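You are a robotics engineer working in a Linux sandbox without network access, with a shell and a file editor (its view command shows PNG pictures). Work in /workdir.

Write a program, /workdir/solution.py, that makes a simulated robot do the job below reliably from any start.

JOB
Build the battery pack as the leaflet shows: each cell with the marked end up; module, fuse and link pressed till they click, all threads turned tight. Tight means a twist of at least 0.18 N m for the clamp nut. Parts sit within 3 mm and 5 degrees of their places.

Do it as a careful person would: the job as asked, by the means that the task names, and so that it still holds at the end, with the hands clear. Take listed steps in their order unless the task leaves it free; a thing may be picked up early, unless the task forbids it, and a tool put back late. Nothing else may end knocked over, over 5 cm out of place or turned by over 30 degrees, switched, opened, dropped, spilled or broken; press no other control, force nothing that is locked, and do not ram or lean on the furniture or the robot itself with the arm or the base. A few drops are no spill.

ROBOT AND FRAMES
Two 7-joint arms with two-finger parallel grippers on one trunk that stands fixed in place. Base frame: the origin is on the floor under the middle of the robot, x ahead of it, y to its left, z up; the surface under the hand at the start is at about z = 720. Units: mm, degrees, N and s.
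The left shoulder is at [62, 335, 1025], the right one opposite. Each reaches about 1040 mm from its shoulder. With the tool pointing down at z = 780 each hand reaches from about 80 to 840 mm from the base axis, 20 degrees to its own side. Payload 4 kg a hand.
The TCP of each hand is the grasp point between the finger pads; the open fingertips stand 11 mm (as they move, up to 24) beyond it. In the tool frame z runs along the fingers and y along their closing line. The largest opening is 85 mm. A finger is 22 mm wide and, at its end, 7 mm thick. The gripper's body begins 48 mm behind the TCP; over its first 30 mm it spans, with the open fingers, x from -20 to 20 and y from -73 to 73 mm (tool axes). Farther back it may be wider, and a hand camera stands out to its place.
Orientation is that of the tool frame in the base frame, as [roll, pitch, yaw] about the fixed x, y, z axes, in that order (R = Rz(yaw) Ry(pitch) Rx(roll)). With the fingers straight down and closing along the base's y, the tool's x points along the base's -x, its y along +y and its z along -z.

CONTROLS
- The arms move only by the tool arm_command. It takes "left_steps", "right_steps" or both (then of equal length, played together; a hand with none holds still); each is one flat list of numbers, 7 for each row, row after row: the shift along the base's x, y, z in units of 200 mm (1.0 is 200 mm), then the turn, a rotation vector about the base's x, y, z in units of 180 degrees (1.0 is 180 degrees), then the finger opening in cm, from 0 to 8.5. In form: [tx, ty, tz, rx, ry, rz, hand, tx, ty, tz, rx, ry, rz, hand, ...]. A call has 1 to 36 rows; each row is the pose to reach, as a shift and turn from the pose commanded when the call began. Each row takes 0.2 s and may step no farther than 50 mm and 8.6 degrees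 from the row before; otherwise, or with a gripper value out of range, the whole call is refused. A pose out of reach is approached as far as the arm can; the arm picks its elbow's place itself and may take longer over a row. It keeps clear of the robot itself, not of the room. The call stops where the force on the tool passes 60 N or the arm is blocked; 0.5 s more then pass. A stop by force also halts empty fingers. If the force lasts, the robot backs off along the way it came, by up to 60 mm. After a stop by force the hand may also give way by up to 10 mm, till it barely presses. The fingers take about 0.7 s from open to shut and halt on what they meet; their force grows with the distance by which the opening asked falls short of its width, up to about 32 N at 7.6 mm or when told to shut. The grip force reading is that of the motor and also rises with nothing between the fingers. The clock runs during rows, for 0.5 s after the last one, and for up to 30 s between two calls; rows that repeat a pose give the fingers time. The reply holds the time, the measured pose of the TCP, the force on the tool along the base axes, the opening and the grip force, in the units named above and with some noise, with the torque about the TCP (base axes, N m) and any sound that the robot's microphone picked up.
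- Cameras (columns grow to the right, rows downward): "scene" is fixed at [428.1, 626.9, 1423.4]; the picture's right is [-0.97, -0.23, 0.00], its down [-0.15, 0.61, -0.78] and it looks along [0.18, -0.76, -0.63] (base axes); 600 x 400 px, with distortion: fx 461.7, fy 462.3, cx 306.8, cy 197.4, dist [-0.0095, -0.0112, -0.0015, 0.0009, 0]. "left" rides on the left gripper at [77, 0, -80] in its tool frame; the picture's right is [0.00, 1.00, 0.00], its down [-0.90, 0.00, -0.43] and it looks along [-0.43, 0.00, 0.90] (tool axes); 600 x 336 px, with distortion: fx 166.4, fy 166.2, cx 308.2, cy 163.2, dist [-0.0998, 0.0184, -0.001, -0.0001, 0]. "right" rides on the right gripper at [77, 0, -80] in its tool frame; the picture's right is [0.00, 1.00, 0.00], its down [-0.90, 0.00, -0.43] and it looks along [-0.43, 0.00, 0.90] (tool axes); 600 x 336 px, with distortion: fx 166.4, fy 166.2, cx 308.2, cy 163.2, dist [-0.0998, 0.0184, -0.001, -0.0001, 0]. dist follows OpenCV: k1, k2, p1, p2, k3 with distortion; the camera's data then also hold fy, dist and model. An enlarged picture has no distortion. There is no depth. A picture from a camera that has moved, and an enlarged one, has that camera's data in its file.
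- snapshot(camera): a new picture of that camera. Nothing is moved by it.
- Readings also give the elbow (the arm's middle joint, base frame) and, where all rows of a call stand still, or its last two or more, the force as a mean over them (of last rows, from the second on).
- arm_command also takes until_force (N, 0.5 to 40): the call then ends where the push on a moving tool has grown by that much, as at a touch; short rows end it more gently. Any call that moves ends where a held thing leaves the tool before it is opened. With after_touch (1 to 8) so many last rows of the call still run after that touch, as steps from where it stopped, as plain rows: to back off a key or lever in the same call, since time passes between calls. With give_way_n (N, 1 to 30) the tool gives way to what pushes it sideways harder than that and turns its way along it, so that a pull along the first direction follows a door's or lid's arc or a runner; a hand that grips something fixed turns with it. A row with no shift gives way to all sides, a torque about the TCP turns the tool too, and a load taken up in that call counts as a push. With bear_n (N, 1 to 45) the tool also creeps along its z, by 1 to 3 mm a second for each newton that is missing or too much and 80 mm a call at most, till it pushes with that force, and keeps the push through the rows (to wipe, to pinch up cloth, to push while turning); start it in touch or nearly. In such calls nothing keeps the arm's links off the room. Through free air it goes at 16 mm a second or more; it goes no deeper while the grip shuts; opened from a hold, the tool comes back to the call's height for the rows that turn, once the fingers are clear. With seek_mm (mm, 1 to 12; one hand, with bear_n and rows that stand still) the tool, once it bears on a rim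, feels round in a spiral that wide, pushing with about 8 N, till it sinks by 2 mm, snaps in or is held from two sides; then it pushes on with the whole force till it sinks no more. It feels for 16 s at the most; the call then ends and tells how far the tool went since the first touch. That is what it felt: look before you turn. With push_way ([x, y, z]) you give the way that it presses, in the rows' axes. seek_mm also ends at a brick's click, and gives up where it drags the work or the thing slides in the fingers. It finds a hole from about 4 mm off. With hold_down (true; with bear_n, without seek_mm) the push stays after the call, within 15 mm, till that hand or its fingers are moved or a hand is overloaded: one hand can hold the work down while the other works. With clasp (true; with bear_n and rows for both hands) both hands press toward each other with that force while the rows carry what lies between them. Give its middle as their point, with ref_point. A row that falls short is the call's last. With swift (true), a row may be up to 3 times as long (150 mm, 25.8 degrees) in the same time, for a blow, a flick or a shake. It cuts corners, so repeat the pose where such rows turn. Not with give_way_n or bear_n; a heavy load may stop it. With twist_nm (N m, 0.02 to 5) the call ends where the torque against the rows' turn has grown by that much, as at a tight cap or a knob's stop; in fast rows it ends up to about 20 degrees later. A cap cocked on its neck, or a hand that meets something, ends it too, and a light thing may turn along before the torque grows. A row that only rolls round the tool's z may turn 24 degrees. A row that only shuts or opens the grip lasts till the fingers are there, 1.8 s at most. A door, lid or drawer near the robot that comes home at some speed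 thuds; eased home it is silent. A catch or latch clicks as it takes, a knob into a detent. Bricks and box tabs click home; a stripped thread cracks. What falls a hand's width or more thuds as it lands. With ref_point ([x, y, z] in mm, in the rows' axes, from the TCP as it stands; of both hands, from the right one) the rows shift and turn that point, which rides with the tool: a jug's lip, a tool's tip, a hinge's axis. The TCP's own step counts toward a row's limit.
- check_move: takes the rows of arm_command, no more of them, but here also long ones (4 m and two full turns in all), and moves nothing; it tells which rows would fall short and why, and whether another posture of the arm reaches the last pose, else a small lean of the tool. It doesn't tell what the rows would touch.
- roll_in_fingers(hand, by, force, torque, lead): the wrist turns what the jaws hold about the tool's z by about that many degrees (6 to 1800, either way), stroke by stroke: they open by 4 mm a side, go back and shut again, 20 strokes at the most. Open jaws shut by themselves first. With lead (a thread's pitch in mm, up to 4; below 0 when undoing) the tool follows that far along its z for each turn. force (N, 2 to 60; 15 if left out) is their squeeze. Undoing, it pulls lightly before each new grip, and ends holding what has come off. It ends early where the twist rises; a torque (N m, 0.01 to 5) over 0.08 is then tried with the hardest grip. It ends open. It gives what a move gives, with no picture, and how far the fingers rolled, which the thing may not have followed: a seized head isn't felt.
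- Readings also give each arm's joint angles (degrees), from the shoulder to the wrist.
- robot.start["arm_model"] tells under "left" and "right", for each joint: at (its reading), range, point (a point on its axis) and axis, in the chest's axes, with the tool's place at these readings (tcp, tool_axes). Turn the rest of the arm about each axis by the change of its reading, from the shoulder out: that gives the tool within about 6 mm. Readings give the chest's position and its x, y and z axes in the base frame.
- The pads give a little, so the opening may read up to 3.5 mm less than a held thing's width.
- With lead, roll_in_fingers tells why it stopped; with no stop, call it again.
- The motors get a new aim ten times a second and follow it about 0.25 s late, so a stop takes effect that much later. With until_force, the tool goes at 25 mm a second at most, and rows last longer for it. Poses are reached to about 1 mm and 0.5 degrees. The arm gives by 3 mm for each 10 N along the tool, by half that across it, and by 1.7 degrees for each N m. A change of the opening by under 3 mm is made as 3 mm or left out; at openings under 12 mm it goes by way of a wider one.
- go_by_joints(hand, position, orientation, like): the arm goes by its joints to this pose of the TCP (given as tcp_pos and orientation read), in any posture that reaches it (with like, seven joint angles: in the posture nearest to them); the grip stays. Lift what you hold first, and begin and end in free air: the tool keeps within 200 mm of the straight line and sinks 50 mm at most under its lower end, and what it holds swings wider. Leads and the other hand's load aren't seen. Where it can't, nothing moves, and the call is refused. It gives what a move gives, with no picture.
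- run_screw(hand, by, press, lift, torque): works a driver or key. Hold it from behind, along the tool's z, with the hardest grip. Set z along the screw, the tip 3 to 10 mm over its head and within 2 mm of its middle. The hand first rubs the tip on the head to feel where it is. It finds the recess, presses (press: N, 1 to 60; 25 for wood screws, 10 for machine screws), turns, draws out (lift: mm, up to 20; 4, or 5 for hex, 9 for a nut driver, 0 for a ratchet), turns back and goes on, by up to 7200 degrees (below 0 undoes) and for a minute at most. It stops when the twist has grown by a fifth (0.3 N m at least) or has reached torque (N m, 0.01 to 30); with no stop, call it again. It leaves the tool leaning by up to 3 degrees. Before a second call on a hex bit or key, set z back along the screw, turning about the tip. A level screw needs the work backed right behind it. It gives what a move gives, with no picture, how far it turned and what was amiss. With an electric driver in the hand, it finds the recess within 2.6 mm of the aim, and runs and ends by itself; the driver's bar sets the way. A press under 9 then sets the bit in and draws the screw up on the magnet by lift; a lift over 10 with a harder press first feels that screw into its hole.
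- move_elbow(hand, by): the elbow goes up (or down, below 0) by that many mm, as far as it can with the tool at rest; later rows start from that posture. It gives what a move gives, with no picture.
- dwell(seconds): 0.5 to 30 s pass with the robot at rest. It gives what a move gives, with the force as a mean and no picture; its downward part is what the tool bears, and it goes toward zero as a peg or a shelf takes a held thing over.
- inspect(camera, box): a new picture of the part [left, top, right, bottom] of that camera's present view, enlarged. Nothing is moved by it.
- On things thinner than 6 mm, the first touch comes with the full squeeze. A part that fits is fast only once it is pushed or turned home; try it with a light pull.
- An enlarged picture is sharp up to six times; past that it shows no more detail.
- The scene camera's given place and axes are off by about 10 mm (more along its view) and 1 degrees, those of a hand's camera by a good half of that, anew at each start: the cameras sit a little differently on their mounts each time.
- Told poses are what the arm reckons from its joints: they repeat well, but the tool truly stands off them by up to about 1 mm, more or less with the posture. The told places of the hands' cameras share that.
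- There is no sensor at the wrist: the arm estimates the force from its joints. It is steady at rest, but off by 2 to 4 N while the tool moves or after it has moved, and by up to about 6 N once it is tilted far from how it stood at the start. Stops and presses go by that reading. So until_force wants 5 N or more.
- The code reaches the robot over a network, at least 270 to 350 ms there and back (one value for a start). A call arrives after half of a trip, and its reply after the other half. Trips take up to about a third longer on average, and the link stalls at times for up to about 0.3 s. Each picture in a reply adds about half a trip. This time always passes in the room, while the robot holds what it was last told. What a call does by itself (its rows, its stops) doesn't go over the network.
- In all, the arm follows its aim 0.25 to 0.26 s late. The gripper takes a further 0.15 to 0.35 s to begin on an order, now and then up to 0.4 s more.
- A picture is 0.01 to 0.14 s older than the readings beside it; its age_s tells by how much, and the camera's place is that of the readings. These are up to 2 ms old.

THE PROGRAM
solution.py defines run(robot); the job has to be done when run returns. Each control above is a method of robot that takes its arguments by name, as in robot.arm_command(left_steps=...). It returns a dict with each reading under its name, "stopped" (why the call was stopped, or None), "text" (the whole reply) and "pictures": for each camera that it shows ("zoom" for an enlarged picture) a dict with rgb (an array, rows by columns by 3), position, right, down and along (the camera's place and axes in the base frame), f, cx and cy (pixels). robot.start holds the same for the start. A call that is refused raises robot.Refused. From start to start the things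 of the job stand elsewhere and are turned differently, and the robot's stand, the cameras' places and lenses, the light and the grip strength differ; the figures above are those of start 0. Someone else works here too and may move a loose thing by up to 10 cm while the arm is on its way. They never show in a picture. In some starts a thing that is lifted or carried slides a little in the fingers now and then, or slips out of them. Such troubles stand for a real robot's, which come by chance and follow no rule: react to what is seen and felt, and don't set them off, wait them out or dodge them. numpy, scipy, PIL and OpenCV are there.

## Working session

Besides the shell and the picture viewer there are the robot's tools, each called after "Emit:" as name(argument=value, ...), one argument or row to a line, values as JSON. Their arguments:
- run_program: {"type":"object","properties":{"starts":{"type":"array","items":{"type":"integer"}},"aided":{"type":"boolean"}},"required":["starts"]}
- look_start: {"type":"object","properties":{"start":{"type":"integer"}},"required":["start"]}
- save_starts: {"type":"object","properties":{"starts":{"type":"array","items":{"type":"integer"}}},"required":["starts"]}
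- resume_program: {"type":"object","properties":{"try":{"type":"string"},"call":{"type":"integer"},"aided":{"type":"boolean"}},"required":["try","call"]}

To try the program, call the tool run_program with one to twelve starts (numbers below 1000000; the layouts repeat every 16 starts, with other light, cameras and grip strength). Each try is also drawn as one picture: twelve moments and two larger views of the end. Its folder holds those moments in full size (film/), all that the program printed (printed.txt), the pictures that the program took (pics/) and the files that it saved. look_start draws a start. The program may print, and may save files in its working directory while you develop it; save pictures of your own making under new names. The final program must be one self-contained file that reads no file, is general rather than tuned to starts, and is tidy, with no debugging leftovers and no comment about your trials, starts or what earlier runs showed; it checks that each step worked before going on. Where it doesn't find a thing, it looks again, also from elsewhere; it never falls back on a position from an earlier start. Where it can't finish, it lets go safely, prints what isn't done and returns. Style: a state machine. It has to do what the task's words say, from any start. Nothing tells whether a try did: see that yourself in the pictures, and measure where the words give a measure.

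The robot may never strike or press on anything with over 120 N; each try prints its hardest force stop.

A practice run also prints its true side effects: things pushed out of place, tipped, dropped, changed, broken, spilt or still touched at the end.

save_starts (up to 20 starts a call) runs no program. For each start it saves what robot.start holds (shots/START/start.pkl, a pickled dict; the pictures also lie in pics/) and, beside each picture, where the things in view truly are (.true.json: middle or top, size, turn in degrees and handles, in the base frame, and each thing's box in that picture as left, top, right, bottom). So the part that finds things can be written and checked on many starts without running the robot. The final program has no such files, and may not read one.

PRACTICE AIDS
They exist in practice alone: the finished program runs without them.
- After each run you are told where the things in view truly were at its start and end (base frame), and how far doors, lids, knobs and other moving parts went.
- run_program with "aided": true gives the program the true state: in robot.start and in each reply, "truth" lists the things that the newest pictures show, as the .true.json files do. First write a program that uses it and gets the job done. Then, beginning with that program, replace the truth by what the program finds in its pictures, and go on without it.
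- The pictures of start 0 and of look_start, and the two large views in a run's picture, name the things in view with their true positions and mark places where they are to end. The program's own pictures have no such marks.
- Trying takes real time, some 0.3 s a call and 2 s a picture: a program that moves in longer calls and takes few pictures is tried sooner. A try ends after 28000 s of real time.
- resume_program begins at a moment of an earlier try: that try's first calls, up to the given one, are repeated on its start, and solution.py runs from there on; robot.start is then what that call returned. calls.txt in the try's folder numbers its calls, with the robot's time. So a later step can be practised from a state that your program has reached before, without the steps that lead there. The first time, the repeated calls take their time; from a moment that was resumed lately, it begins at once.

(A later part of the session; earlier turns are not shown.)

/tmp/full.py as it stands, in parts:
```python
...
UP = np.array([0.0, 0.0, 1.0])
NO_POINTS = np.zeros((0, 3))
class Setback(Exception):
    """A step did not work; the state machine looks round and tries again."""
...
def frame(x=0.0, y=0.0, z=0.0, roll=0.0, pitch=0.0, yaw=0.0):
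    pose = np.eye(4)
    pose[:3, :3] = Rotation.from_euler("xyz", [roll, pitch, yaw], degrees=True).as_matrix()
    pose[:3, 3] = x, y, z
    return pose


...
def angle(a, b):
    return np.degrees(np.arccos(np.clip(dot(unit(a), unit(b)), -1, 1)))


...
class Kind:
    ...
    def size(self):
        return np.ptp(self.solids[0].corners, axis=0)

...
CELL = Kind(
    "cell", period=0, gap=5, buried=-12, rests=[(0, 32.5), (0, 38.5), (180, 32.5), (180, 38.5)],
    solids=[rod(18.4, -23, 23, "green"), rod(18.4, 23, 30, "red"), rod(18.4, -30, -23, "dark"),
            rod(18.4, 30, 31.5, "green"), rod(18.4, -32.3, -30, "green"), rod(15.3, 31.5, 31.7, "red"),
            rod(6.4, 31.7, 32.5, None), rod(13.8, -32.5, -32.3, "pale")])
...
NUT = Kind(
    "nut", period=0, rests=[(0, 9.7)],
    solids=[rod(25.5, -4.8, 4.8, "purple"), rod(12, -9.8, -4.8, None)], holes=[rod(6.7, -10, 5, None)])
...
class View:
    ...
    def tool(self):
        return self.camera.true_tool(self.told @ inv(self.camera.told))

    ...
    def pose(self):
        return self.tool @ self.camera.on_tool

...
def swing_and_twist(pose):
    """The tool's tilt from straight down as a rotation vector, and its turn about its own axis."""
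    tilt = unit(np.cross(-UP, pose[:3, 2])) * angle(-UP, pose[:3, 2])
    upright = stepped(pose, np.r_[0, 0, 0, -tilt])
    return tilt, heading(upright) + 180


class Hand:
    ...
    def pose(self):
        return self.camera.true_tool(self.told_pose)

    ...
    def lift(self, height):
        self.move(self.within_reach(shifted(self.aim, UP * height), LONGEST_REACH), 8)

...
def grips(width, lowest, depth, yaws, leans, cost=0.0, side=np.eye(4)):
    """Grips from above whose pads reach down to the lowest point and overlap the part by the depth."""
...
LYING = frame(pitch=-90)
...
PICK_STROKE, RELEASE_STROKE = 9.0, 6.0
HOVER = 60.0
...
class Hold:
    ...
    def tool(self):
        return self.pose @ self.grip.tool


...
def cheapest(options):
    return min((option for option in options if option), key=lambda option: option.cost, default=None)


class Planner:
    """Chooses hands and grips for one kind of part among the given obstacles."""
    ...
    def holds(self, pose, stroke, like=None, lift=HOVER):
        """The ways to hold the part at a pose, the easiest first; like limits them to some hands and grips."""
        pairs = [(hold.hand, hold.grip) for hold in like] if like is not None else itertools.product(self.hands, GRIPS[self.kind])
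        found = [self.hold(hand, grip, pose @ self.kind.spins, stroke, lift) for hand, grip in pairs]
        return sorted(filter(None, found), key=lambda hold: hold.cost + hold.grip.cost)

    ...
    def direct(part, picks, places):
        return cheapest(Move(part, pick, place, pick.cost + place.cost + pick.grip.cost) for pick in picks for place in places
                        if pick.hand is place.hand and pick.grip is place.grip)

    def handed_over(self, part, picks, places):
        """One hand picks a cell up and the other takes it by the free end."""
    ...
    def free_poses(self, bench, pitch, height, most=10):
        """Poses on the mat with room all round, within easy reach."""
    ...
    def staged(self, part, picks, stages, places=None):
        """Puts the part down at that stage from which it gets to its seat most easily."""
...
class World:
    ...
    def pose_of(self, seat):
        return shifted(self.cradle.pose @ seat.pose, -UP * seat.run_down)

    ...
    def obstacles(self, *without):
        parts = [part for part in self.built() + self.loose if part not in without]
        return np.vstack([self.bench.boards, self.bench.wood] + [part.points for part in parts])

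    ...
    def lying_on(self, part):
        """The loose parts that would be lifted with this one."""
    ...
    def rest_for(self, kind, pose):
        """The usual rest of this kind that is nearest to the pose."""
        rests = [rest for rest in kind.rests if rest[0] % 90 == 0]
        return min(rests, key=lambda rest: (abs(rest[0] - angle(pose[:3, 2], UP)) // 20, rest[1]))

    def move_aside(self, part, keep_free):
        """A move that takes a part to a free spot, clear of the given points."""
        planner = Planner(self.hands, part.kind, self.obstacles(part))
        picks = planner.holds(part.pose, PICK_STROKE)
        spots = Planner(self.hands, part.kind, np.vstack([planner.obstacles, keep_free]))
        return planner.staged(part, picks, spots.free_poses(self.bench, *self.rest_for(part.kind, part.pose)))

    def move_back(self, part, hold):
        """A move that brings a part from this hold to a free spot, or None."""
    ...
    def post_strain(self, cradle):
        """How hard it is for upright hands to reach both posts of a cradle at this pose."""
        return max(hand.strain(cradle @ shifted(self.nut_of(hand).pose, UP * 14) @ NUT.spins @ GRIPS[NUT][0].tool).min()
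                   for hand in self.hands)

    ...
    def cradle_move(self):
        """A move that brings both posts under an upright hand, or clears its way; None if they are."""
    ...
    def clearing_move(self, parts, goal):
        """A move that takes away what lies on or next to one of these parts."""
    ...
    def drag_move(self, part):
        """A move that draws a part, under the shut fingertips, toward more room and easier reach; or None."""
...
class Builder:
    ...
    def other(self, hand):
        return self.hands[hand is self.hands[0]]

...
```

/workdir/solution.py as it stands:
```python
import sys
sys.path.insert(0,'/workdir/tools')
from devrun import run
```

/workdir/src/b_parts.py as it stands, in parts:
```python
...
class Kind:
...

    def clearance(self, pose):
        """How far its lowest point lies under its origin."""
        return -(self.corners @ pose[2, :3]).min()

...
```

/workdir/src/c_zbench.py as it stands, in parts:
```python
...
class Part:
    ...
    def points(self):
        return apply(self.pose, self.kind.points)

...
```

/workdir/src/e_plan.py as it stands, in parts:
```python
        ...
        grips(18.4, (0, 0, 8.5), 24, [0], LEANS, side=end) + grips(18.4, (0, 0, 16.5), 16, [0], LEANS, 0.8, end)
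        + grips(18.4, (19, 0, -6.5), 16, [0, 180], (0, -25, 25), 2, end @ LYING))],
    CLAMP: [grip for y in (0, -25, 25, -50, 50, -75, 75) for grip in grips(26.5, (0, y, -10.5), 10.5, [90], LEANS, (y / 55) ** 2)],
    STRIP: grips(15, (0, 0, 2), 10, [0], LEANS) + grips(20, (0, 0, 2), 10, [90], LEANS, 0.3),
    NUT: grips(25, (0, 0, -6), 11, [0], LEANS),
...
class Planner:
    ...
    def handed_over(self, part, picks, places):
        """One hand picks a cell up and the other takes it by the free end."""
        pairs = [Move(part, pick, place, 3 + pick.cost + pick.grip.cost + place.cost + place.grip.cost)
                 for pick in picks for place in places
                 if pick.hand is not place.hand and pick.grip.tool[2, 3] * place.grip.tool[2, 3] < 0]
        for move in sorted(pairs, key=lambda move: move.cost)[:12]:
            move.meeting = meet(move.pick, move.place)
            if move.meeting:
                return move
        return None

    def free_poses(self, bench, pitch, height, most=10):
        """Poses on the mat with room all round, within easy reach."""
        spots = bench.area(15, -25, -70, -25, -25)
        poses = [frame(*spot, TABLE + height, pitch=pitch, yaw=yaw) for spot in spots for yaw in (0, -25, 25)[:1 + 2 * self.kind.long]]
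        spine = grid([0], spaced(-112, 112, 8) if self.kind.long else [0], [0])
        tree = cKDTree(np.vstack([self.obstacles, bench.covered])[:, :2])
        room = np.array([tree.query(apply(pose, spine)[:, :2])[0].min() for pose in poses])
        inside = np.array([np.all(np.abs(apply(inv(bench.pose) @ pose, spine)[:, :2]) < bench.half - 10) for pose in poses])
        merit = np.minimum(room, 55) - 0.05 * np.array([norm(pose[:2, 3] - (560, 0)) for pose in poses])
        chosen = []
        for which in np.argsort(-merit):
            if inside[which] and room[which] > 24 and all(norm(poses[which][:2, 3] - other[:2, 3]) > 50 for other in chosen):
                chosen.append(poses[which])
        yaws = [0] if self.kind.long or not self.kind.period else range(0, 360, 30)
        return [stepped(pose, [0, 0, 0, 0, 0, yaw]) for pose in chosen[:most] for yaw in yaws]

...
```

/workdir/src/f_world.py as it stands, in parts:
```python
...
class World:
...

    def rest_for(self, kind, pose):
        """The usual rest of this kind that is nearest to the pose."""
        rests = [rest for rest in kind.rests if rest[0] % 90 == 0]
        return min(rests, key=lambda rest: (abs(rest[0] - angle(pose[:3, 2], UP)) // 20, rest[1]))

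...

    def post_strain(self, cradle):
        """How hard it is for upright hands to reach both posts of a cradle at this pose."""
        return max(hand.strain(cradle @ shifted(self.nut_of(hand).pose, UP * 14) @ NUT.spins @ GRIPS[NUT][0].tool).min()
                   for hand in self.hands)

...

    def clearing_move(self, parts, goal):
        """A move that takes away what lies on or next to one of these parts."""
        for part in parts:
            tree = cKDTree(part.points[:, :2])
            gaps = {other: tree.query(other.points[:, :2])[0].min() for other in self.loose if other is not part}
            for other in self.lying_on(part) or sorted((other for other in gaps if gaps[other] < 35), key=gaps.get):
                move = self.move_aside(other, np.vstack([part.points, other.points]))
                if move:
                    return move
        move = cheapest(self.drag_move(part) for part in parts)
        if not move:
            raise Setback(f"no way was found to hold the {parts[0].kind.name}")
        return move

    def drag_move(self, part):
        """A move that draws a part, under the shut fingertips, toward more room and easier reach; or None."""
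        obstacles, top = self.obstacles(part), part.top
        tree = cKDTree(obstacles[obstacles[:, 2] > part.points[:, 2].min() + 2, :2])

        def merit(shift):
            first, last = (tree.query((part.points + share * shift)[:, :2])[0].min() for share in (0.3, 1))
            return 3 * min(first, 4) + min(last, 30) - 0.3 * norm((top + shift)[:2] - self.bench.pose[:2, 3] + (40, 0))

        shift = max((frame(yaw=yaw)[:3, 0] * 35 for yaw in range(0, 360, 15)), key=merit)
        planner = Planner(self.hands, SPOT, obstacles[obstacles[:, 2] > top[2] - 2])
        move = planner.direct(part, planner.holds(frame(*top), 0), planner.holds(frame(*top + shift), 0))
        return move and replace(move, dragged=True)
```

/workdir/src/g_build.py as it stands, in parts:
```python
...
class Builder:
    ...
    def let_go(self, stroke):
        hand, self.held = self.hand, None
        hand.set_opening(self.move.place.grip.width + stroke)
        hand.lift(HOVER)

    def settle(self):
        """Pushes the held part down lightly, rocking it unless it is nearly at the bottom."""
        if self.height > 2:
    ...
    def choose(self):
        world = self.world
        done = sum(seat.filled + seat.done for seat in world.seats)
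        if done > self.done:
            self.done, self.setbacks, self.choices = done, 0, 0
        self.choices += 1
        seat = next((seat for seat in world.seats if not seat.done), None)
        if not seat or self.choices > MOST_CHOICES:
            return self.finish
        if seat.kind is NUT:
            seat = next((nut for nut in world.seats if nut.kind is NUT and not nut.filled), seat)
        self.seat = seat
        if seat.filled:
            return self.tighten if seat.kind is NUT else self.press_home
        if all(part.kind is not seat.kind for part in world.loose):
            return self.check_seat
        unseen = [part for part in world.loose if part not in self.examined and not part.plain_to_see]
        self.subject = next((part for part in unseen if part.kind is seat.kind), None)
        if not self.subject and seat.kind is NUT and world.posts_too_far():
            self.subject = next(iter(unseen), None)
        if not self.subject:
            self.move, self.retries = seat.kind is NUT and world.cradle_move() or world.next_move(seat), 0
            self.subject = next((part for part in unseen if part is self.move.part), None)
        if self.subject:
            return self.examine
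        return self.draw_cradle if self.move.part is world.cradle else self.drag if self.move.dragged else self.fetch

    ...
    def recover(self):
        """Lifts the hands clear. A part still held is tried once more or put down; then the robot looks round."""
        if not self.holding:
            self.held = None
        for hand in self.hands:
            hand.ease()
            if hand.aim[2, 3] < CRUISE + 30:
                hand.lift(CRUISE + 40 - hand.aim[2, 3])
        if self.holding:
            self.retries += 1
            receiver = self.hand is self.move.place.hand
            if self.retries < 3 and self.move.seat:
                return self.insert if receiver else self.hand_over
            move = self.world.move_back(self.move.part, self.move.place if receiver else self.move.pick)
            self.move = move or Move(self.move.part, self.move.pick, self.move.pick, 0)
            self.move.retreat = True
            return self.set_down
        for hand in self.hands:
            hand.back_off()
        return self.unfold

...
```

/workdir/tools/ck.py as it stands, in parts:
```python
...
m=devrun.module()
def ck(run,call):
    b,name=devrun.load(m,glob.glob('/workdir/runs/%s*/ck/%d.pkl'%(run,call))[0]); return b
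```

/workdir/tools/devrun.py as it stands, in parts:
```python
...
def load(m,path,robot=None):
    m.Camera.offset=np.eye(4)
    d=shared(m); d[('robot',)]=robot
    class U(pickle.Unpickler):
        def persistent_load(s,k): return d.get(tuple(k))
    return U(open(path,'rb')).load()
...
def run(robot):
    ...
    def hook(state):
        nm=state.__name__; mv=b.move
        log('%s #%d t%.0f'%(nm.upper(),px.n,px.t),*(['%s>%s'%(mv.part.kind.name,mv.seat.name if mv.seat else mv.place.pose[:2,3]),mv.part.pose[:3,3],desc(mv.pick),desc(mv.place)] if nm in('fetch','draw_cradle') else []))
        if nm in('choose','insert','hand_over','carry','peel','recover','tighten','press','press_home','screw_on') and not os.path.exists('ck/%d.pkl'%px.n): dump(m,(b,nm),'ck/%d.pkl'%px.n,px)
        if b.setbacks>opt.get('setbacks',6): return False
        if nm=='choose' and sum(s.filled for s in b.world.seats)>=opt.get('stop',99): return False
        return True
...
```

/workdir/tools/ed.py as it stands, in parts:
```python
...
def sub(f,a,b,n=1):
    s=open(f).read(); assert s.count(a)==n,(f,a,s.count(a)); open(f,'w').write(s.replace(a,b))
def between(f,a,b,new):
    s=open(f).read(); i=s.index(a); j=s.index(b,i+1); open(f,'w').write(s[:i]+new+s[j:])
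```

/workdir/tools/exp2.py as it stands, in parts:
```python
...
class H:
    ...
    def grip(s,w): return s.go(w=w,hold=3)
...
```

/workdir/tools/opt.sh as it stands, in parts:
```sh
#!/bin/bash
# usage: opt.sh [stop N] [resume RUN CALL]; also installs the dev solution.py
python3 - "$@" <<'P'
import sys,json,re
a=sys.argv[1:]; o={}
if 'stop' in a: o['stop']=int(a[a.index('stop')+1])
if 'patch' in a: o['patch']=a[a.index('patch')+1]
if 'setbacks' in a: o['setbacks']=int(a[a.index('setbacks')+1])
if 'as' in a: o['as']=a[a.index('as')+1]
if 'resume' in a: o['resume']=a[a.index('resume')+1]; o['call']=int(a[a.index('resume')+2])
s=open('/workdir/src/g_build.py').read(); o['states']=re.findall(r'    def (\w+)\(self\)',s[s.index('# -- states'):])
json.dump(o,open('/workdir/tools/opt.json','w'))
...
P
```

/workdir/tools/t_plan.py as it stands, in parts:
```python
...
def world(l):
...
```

View /tmp/fit.png

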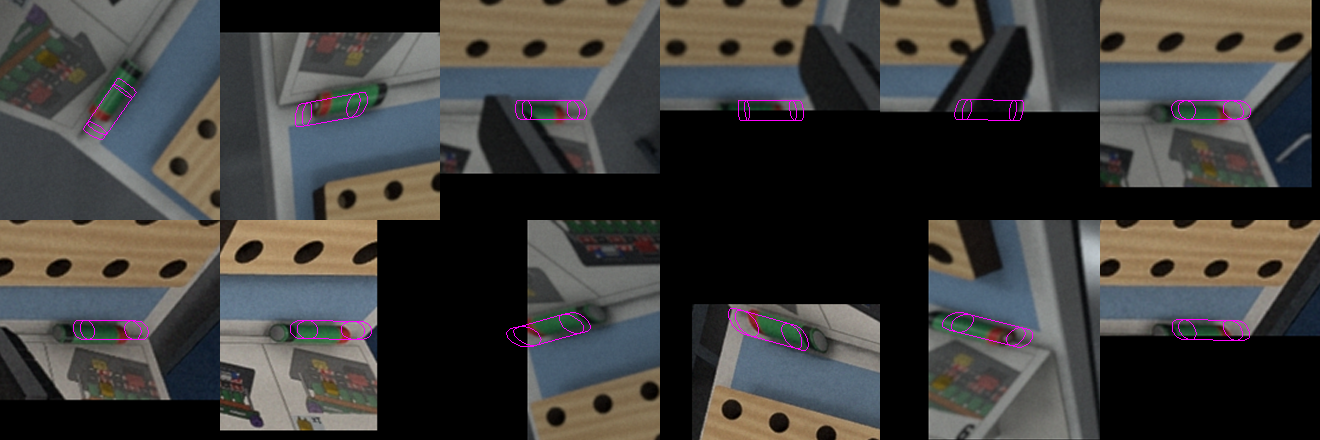

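```bash
cd /workdir; cp -r src bak/src_ctx13a; cat tools/ed.py; PYTHONPATH=tools python3 - <<'E'
from ed import *
sub(E,'''        + grips(18.4, (19, 0, -6.5), 16, [0, 180], (0, -25, 25), 2, end @ LYING))],
''','''        + grips(18.4, (19, 0, -6.5), 16, [0, 180], (0, -25, 25), 2, end @ LYING))]
    + [grip for y in (0, -6, 6) for grip in grips(65, (0, y, -6.5), 16, [90, 270], (0, -20, 20), 3 + abs(y) / 12, LYING)],
''')
sub(E,"pick.grip.tool[2, 3] * place.grip.tool[2, 3] < 0]","pick.grip.tool[2, 3] * place.grip.tool[2, 3] < -1]")
sub(E,"yaws = [0] if self.kind.long or not self.kind.period else range(0, 360, 30)","yaws = [0] if self.kind.long or not (self.kind.period or pitch % 180) else range(0, 360, 30)")
between(W,"    def rest_for(","    def post_strain(",'''    def move_aside(self, part, keep_free=NO_POINTS, picks=None):
        """A move that takes a part to a free spot, clear of the given points; or None."""
        planner = Planner(self.hands, part.kind, self.obstacles(part))
        picks = picks or planner.holds(part.pose, PICK_STROKE)
        spots = Planner(self.hands, part.kind, np.vstack([planner.obstacles, keep_free]))
        moves = (planner.staged(part, picks, spots.free_poses(self.bench, *rest)) for rest in part.kind.stages(part.pose))
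        return next(filter(None, moves), None)

    def next_move(self, seat):
        """The move that fills the seat or, if there is none, one that leads to it."""
        goal, kind = self.pose_of(seat), seat.kind
        parts = [part for part in self.lying_on(Part(kind, goal)) or self.loose if part.kind is kind]
        places = Planner(self.hands, kind, self.obstacles(*parts[:len(parts) == 1])).places(goal, seat.side)
        if not parts or not places:
            return self.clearing_move(Part(kind, goal))
        free = [part for part in parts if not self.lying_on(part)]
        planners = {part: Planner(self.hands, kind, self.obstacles(part)) for part in free}
        picks = {part: planners[part].holds(part.pose, PICK_STROKE) for part in free}
        free = sorted((part for part in free if picks[part]), key=lambda part: picks[part][0].cost)
        move = cheapest(Planner.direct(part, picks[part], places) for part in free)
        if kind is CELL and not move and all(part.pose[:3, 2] @ goal[:3, 2] < 0.5 for part in free):
            move = cheapest(planners[part].handed_over(part, picks[part], places) for part in free)
        if move:
            move.seat, move.within = seat, inv(self.cradle.pose) @ move.place.pose
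        if not move or move.cost > 6 and not move.meeting:
            for part in [part for part in free if part.pose[:3, 2] @ goal[:3, 2] > -0.5][:1]:
                stages = planners[part].free_poses(self.bench, *kind.stages(goal)[0])
                move = cheapest([move, planners[part].staged(part, picks[part], stages, places)])
        moves = itertools.chain((self.move_aside(part, part.points) for part in free),
                                map(self.clearing_move, parts), map(self.drag_move, parts))
        return move or next(filter(None, moves), None)

''')
between(W,"    def clearing_move(","    def drag_move(",'''    def clearing_move(self, part):
        """A move that takes away what lies on or next to this part, or None."""
        tree = cKDTree(part.points[:, :2])
        gaps = {other: tree.query(other.points[:, :2])[0].min() for other in self.loose if other is not part}
        others = self.lying_on(part) or sorted((other for other in gaps if gaps[other] < 35), key=gaps.get)
        moves = (self.move_aside(other, np.vstack([part.points, other.points])) for other in others)
        return next(filter(None, moves), None)

''')
sub(B,'''    def clearance(self, pose):''','''    def stages(self, pose):
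        """The pitches and heights at which it can be set down, those nearest to this pose first; a rod also lies."""
        level = sorted((rest for rest in self.rests[::-1] if rest[0] % 90 == 0), key=lambda rest: -rest[1])
        found = sorted(dict(level).items(), key=lambda rest: abs(rest[0] - angle(pose[:3, 2], UP)))
        return found + [(90, self.size[0] / 2)] * bool(self.size[2] > 2 * self.size[0] and not self.period)

    def clearance(self, pose):''')
sub(G,'''            self.move, self.retries = seat.kind is NUT and world.cradle_move() or world.next_move(seat), 0
''','''            self.move, self.retries = seat.kind is NUT and world.cradle_move() or world.next_move(seat), 0
            if not self.move:
                raise Setback(f"no way was found to bring the {seat.name} to its seat")
''')
sub(G,"move = self.world.move_back(self.move.part, self.move.place if receiver else self.move.pick)","move = self.world.move_aside(self.move.part, picks=[self.move.place if receiver else self.move.pick])")
sub(G,'''        hand.lift(HOVER)
        return self.unfold
''','''        hand.lift(HOVER)
        self.setbacks += 1
        return self.unfold
''')
E
tools/build.sh; cat tools/ck.py
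cat > /tmp/a.py <<'E'
from sv import *
import time
def desc(h): return '%s w%.0f %+d/%d:%.1f'%(h.hand.name[0],h.grip.width,h.grip.lean,(m.swing_and_twist(h.tool)[1]+180)%360-180,h.cost)
for k in (m.CELL,m.STRIP,m.NUT,m.FUSE,m.MODULE): print(k.name,k.stages(m.frame(pitch=120)))
for c in (350,434,518,769,853,937,1021,1109,1193,1277,1361):
    b=ck('044_start437',c); b=b[0] if isinstance(b,tuple) else b
    for h in b.hands: h.shunned=[]
    t=time.time(); mv=b.world.next_move(b.seat)
    print(c,mv and (mv.part.kind.name,mv.part.pose[:3,3].round(),mv.dragged,mv.seat and mv.seat.name,desc(mv.pick),desc(mv.place),mv.place.pose[:3,3],mv.place.pose[:3,2].round(1)),'%.1fs'%(time.time()-t))
E
tools/py /tmp/a.py
```

```text
E='/workdir/src/e_plan.py'; G='/workdir/src/g_build.py'; D='/workdir/src/d_hand.py'; V='/workdir/src/c_vision.py'; C='/workdir/src/c_view.py'
A='/workdir/src/a_base.py'; B='/workdir/src/b_parts.py'; Z='/workdir/src/c_zbench.py'; W='/workdir/src/f_world.py'
def sub(f,a,b,n=1):
    s=open(f).read(); assert s.count(a)==n,(f,a,s.count(a)); open(f,'w').write(s.replace(a,b))
def between(f,a,b,new):
    s=open(f).read(); i=s.index(a); j=s.index(b,i+1); open(f,'w').write(s[:i]+new+s[j:])
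undefined set()
unused []
self attrs unknown {'__dict__'}
2133 lines; over 120: 18
"""from ck import * ; b=ck('020_start3',353)"""
import sys,glob; sys.path.insert(0,'/workdir/tools')
import devrun, numpy as np, time
m=devrun.module()
def ck(run,call):
    b,name=devrun.load(m,glob.glob('/workdir/runs/%s*/ck/%d.pkl'%(run,call))[0]); return b
cell [(180, 32.5), (0, 32.5), (90, np.float64(9.2))]
contact strip [(0, 4.5)]
nut [(0, 9.7)]
fuse [(90, 4.5)]
guard module [(0, 8.3)]Traceback (most recent call last):
  File "/tmp/a.py", line 8, in <module>
    t=time.time(); mv=b.world.next_move(b.seat)
                      ~~~~~~~~~~~~~~~~~^^^^^^^^
  File "cur.py", line 1508, in next_move
  File "cur.py", line 1369, in free_poses
AttributeError: 'Bench' object has no attribute 'covered'
```

```bash
cd /workdir; sed -i 's/    m.Camera.offset=np.eye(4)/    m.Camera.offset=np.eye(4); m.Bench.covered=m.NO_POINTS/' tools/devrun.py; tools/py /tmp/a.py
```

```text
cell [(180, 32.5), (0, 32.5), (90, np.float64(9.2))]
contact strip [(0, 4.5)]
nut [(0, 9.7)]
fuse [(90, 4.5)]
guard module [(0, 8.3)]
350 ('cell', array([803., 238., 729.]), False, None, 'l w65 -20/-177:0.6', 'l w65 -20/90:0.0', array([557.23,  43.44, 729.2 ]), array([1., 0., 0.])) 4.5s
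434 ('cell', array([804., 223., 730.]), False, None, 'l w65 -20/0:0.8', 'l w65 -20/90:0.0', array([557.23,  43.44, 729.2 ]), array([-1.,  0.,  0.])) 3.9s
518 ('cell', array([810., 221., 729.]), False, None, 'l w65 +20/0:0.6', 'l w65 +20/90:0.0', array([557.54,  43.44, 729.2 ]), array([-1.,  0.,  0.])) 3.7s
769 ('cell', array([810., 205., 729.]), False, None, 'l w65 +20/-1:0.5', 'l w65 +20/90:0.0', array([557.54,  43.44, 729.2 ]), array([-1.,  0.,  0.])) 4.1s
853 ('cell', array([806., 197., 729.]), True, None, 'l w0 +30/14:0.6', 'l w0 +30/30:0.1', array([778.16, 199.33, 739.24]), array([0., 0., 1.])) 1.0s
937 ('cell', array([807., 186., 729.]), False, None, 'l w65 +20/-5:2.6', 'l w65 +20/90:0.0', array([557.23,  43.44, 729.2 ]), array([-1.,  0.,  0.])) 2.3s
1021 ('cell', array([802., 171., 730.]), False, None, 'l w65 -20/174:0.4', 'l w65 -20/-90:0.0', array([557.23,  43.44, 729.2 ]), array([-1.,  0.,  0.])) 4.3s
1109 ('cell', array([791.,  80., 729.]), False, None, 'l w65 -20/160:0.7', 'l w65 -20/90:0.0', array([557.23,  43.44, 729.2 ]), array([1., 0., 0.])) 4.6s
1193 ('cell', array([773.,  53., 729.]), False, None, 'r w65 +20/160:0.6', 'r w65 +20/-90:0.0', array([557.23,  43.44, 729.2 ]), array([-1.,  0.,  0.])) 2.5s
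1277 ('cell', array([774.,  83., 730.]), False, None, 'l w65 -20/161:0.2', 'l w65 -20/90:0.0', array([557.23,  43.44, 729.2 ]), array([1., 0., 0.])) 4.1s
1361 ('cell', array([773.,  61., 729.]), False, None, 'l w65 +20/147:0.1', 'l w65 +20/-90:0.0', array([557.23,  43.44, 729.2 ]), array([-1.,  0.,  0.])) 4.2s
```

```bash
cd /workdir; python3 - <<'E'
p='/workdir/tools/devrun.py'; s=open(p).read()
s=s.replace("        if b.setbacks>opt.get('setbacks',6): return False\n","        if b.setbacks>opt.get('setbacks',6) or px.t>opt.get('until',3900): return False\n")
open(p,'w').write(s)
p='/workdir/tools/opt.sh'; s=open(p).read()
s=s.replace("if 'patch' in a:","if 'until' in a: o['until']=int(a[a.index('until')+1])\nif 'patch' in a:")
open(p,'w').write(s)
E
tools/opt.sh stop 8 until 1300 resume 044_start437 350; cat tools/opt.json; tail -2 runs/042_start449/log.txt
```

```text
{"stop": 8, "until": 1300, "resume": "044_start437", "call": 350, "states": ["unfold", "survey", "choose", "examine", "fetch", "hand_over", "set_down", "drag", "draw_cradle", "insert", "work_in", "screw_on", "tighten", "press", "release", "check_seat", "press_home", "recover", "finish"]}PRINT The battery pack is built.
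END t1585 []
```

Emit:
resume_program(
  try="044_start437",
  call=350,
  aided=true,
)

```text
start 437: the program ran to its end; ended at 690 s after 40 calls; force stops 0; side effects: none; picture: runs/047_start437/film.png
truly, at the start (base frame, mm): pack cradle middle [730.0, -120.0, 765.0], turned -92.0 degrees; pack cell middle [610.0, 246.0, 752.0], turned -156.0 degrees; pack cell middle [772.0, 192.0, 752.0], turned -142.0 degrees; pack cell middle [542.0, 169.0, 752.0], turned 173.0 degrees; pack cell middle [715.0, 173.0, 758.0], turned -90.0 degrees; pack cell middle [597.0, 120.0, 752.0], turned -107.0 degrees; pack cell middle [715.0, 127.0, 758.0], turned -90.0 degrees; pack cell middle [554.0, 113.0, 752.0], turned 100.0 degrees; pack cell middle [776.0, 41.0, 752.0], turned 161.0 degrees; cell clamp middle [635.0, -100.0, 726.0], turned -90.0 degrees; contact strip middle [594.0, -105.0, 738.0], turned 79.0 degrees; clamp nut middle [666.0, -376.0, 727.0], turned -127.0 degrees; clamp nut middle [511.0, -99.0, 727.0], turned -130.0 degrees; guard module middle [539.0, -393.0, 729.0], turned -80.0 degrees; pack fuse middle [596.0, -314.0, 724.0], turned 71.0 degrees; arming link middle [633.0, -261.0, 726.0], turned 109.0 degrees
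truly, at the end (base frame, mm): pack cradle middle [730.0, -117.0, 765.0], turned -92.0 degrees; pack cell middle [749.0, -154.0, 764.0], turned 145.0 degrees; pack cell middle [747.0, -202.0, 764.0], turned 9.0 degrees; pack cell middle [748.0, -178.0, 764.0], turned 110.0 degrees; pack cell middle [750.0, -106.0, 764.0], turned -62.0 degrees; pack cell middle [751.0, -82.0, 764.0], turned -136.0 degrees; pack cell middle [752.0, -58.0, 764.0], turned -61.0 degrees; pack cell middle [752.0, -34.0, 764.0], turned 83.0 degrees; pack cell middle [749.0, -130.0, 764.0], turned 159.0 degrees; cell clamp middle [635.0, -100.0, 726.0], turned -90.0 degrees; contact strip middle [594.0, -105.0, 738.0], turned 79.0 degrees; clamp nut middle [666.0, -376.0, 727.0], turned -127.0 degrees; clamp nut middle [511.0, -99.0, 727.0], turned -130.0 degrees; guard module middle [539.0, -393.0, 729.0], turned -80.0 degrees; pack fuse middle [596.0, -314.0, 724.0], turned 71.0 degrees; arming link middle [633.0, -261.0, 726.0], turned 109.0 degrees
Not done: clamp, contact strip, right nut, left nut, guard module, fuse, link
```

```bash
cd /workdir; tools/opt.sh
```

```text
(no output)
```

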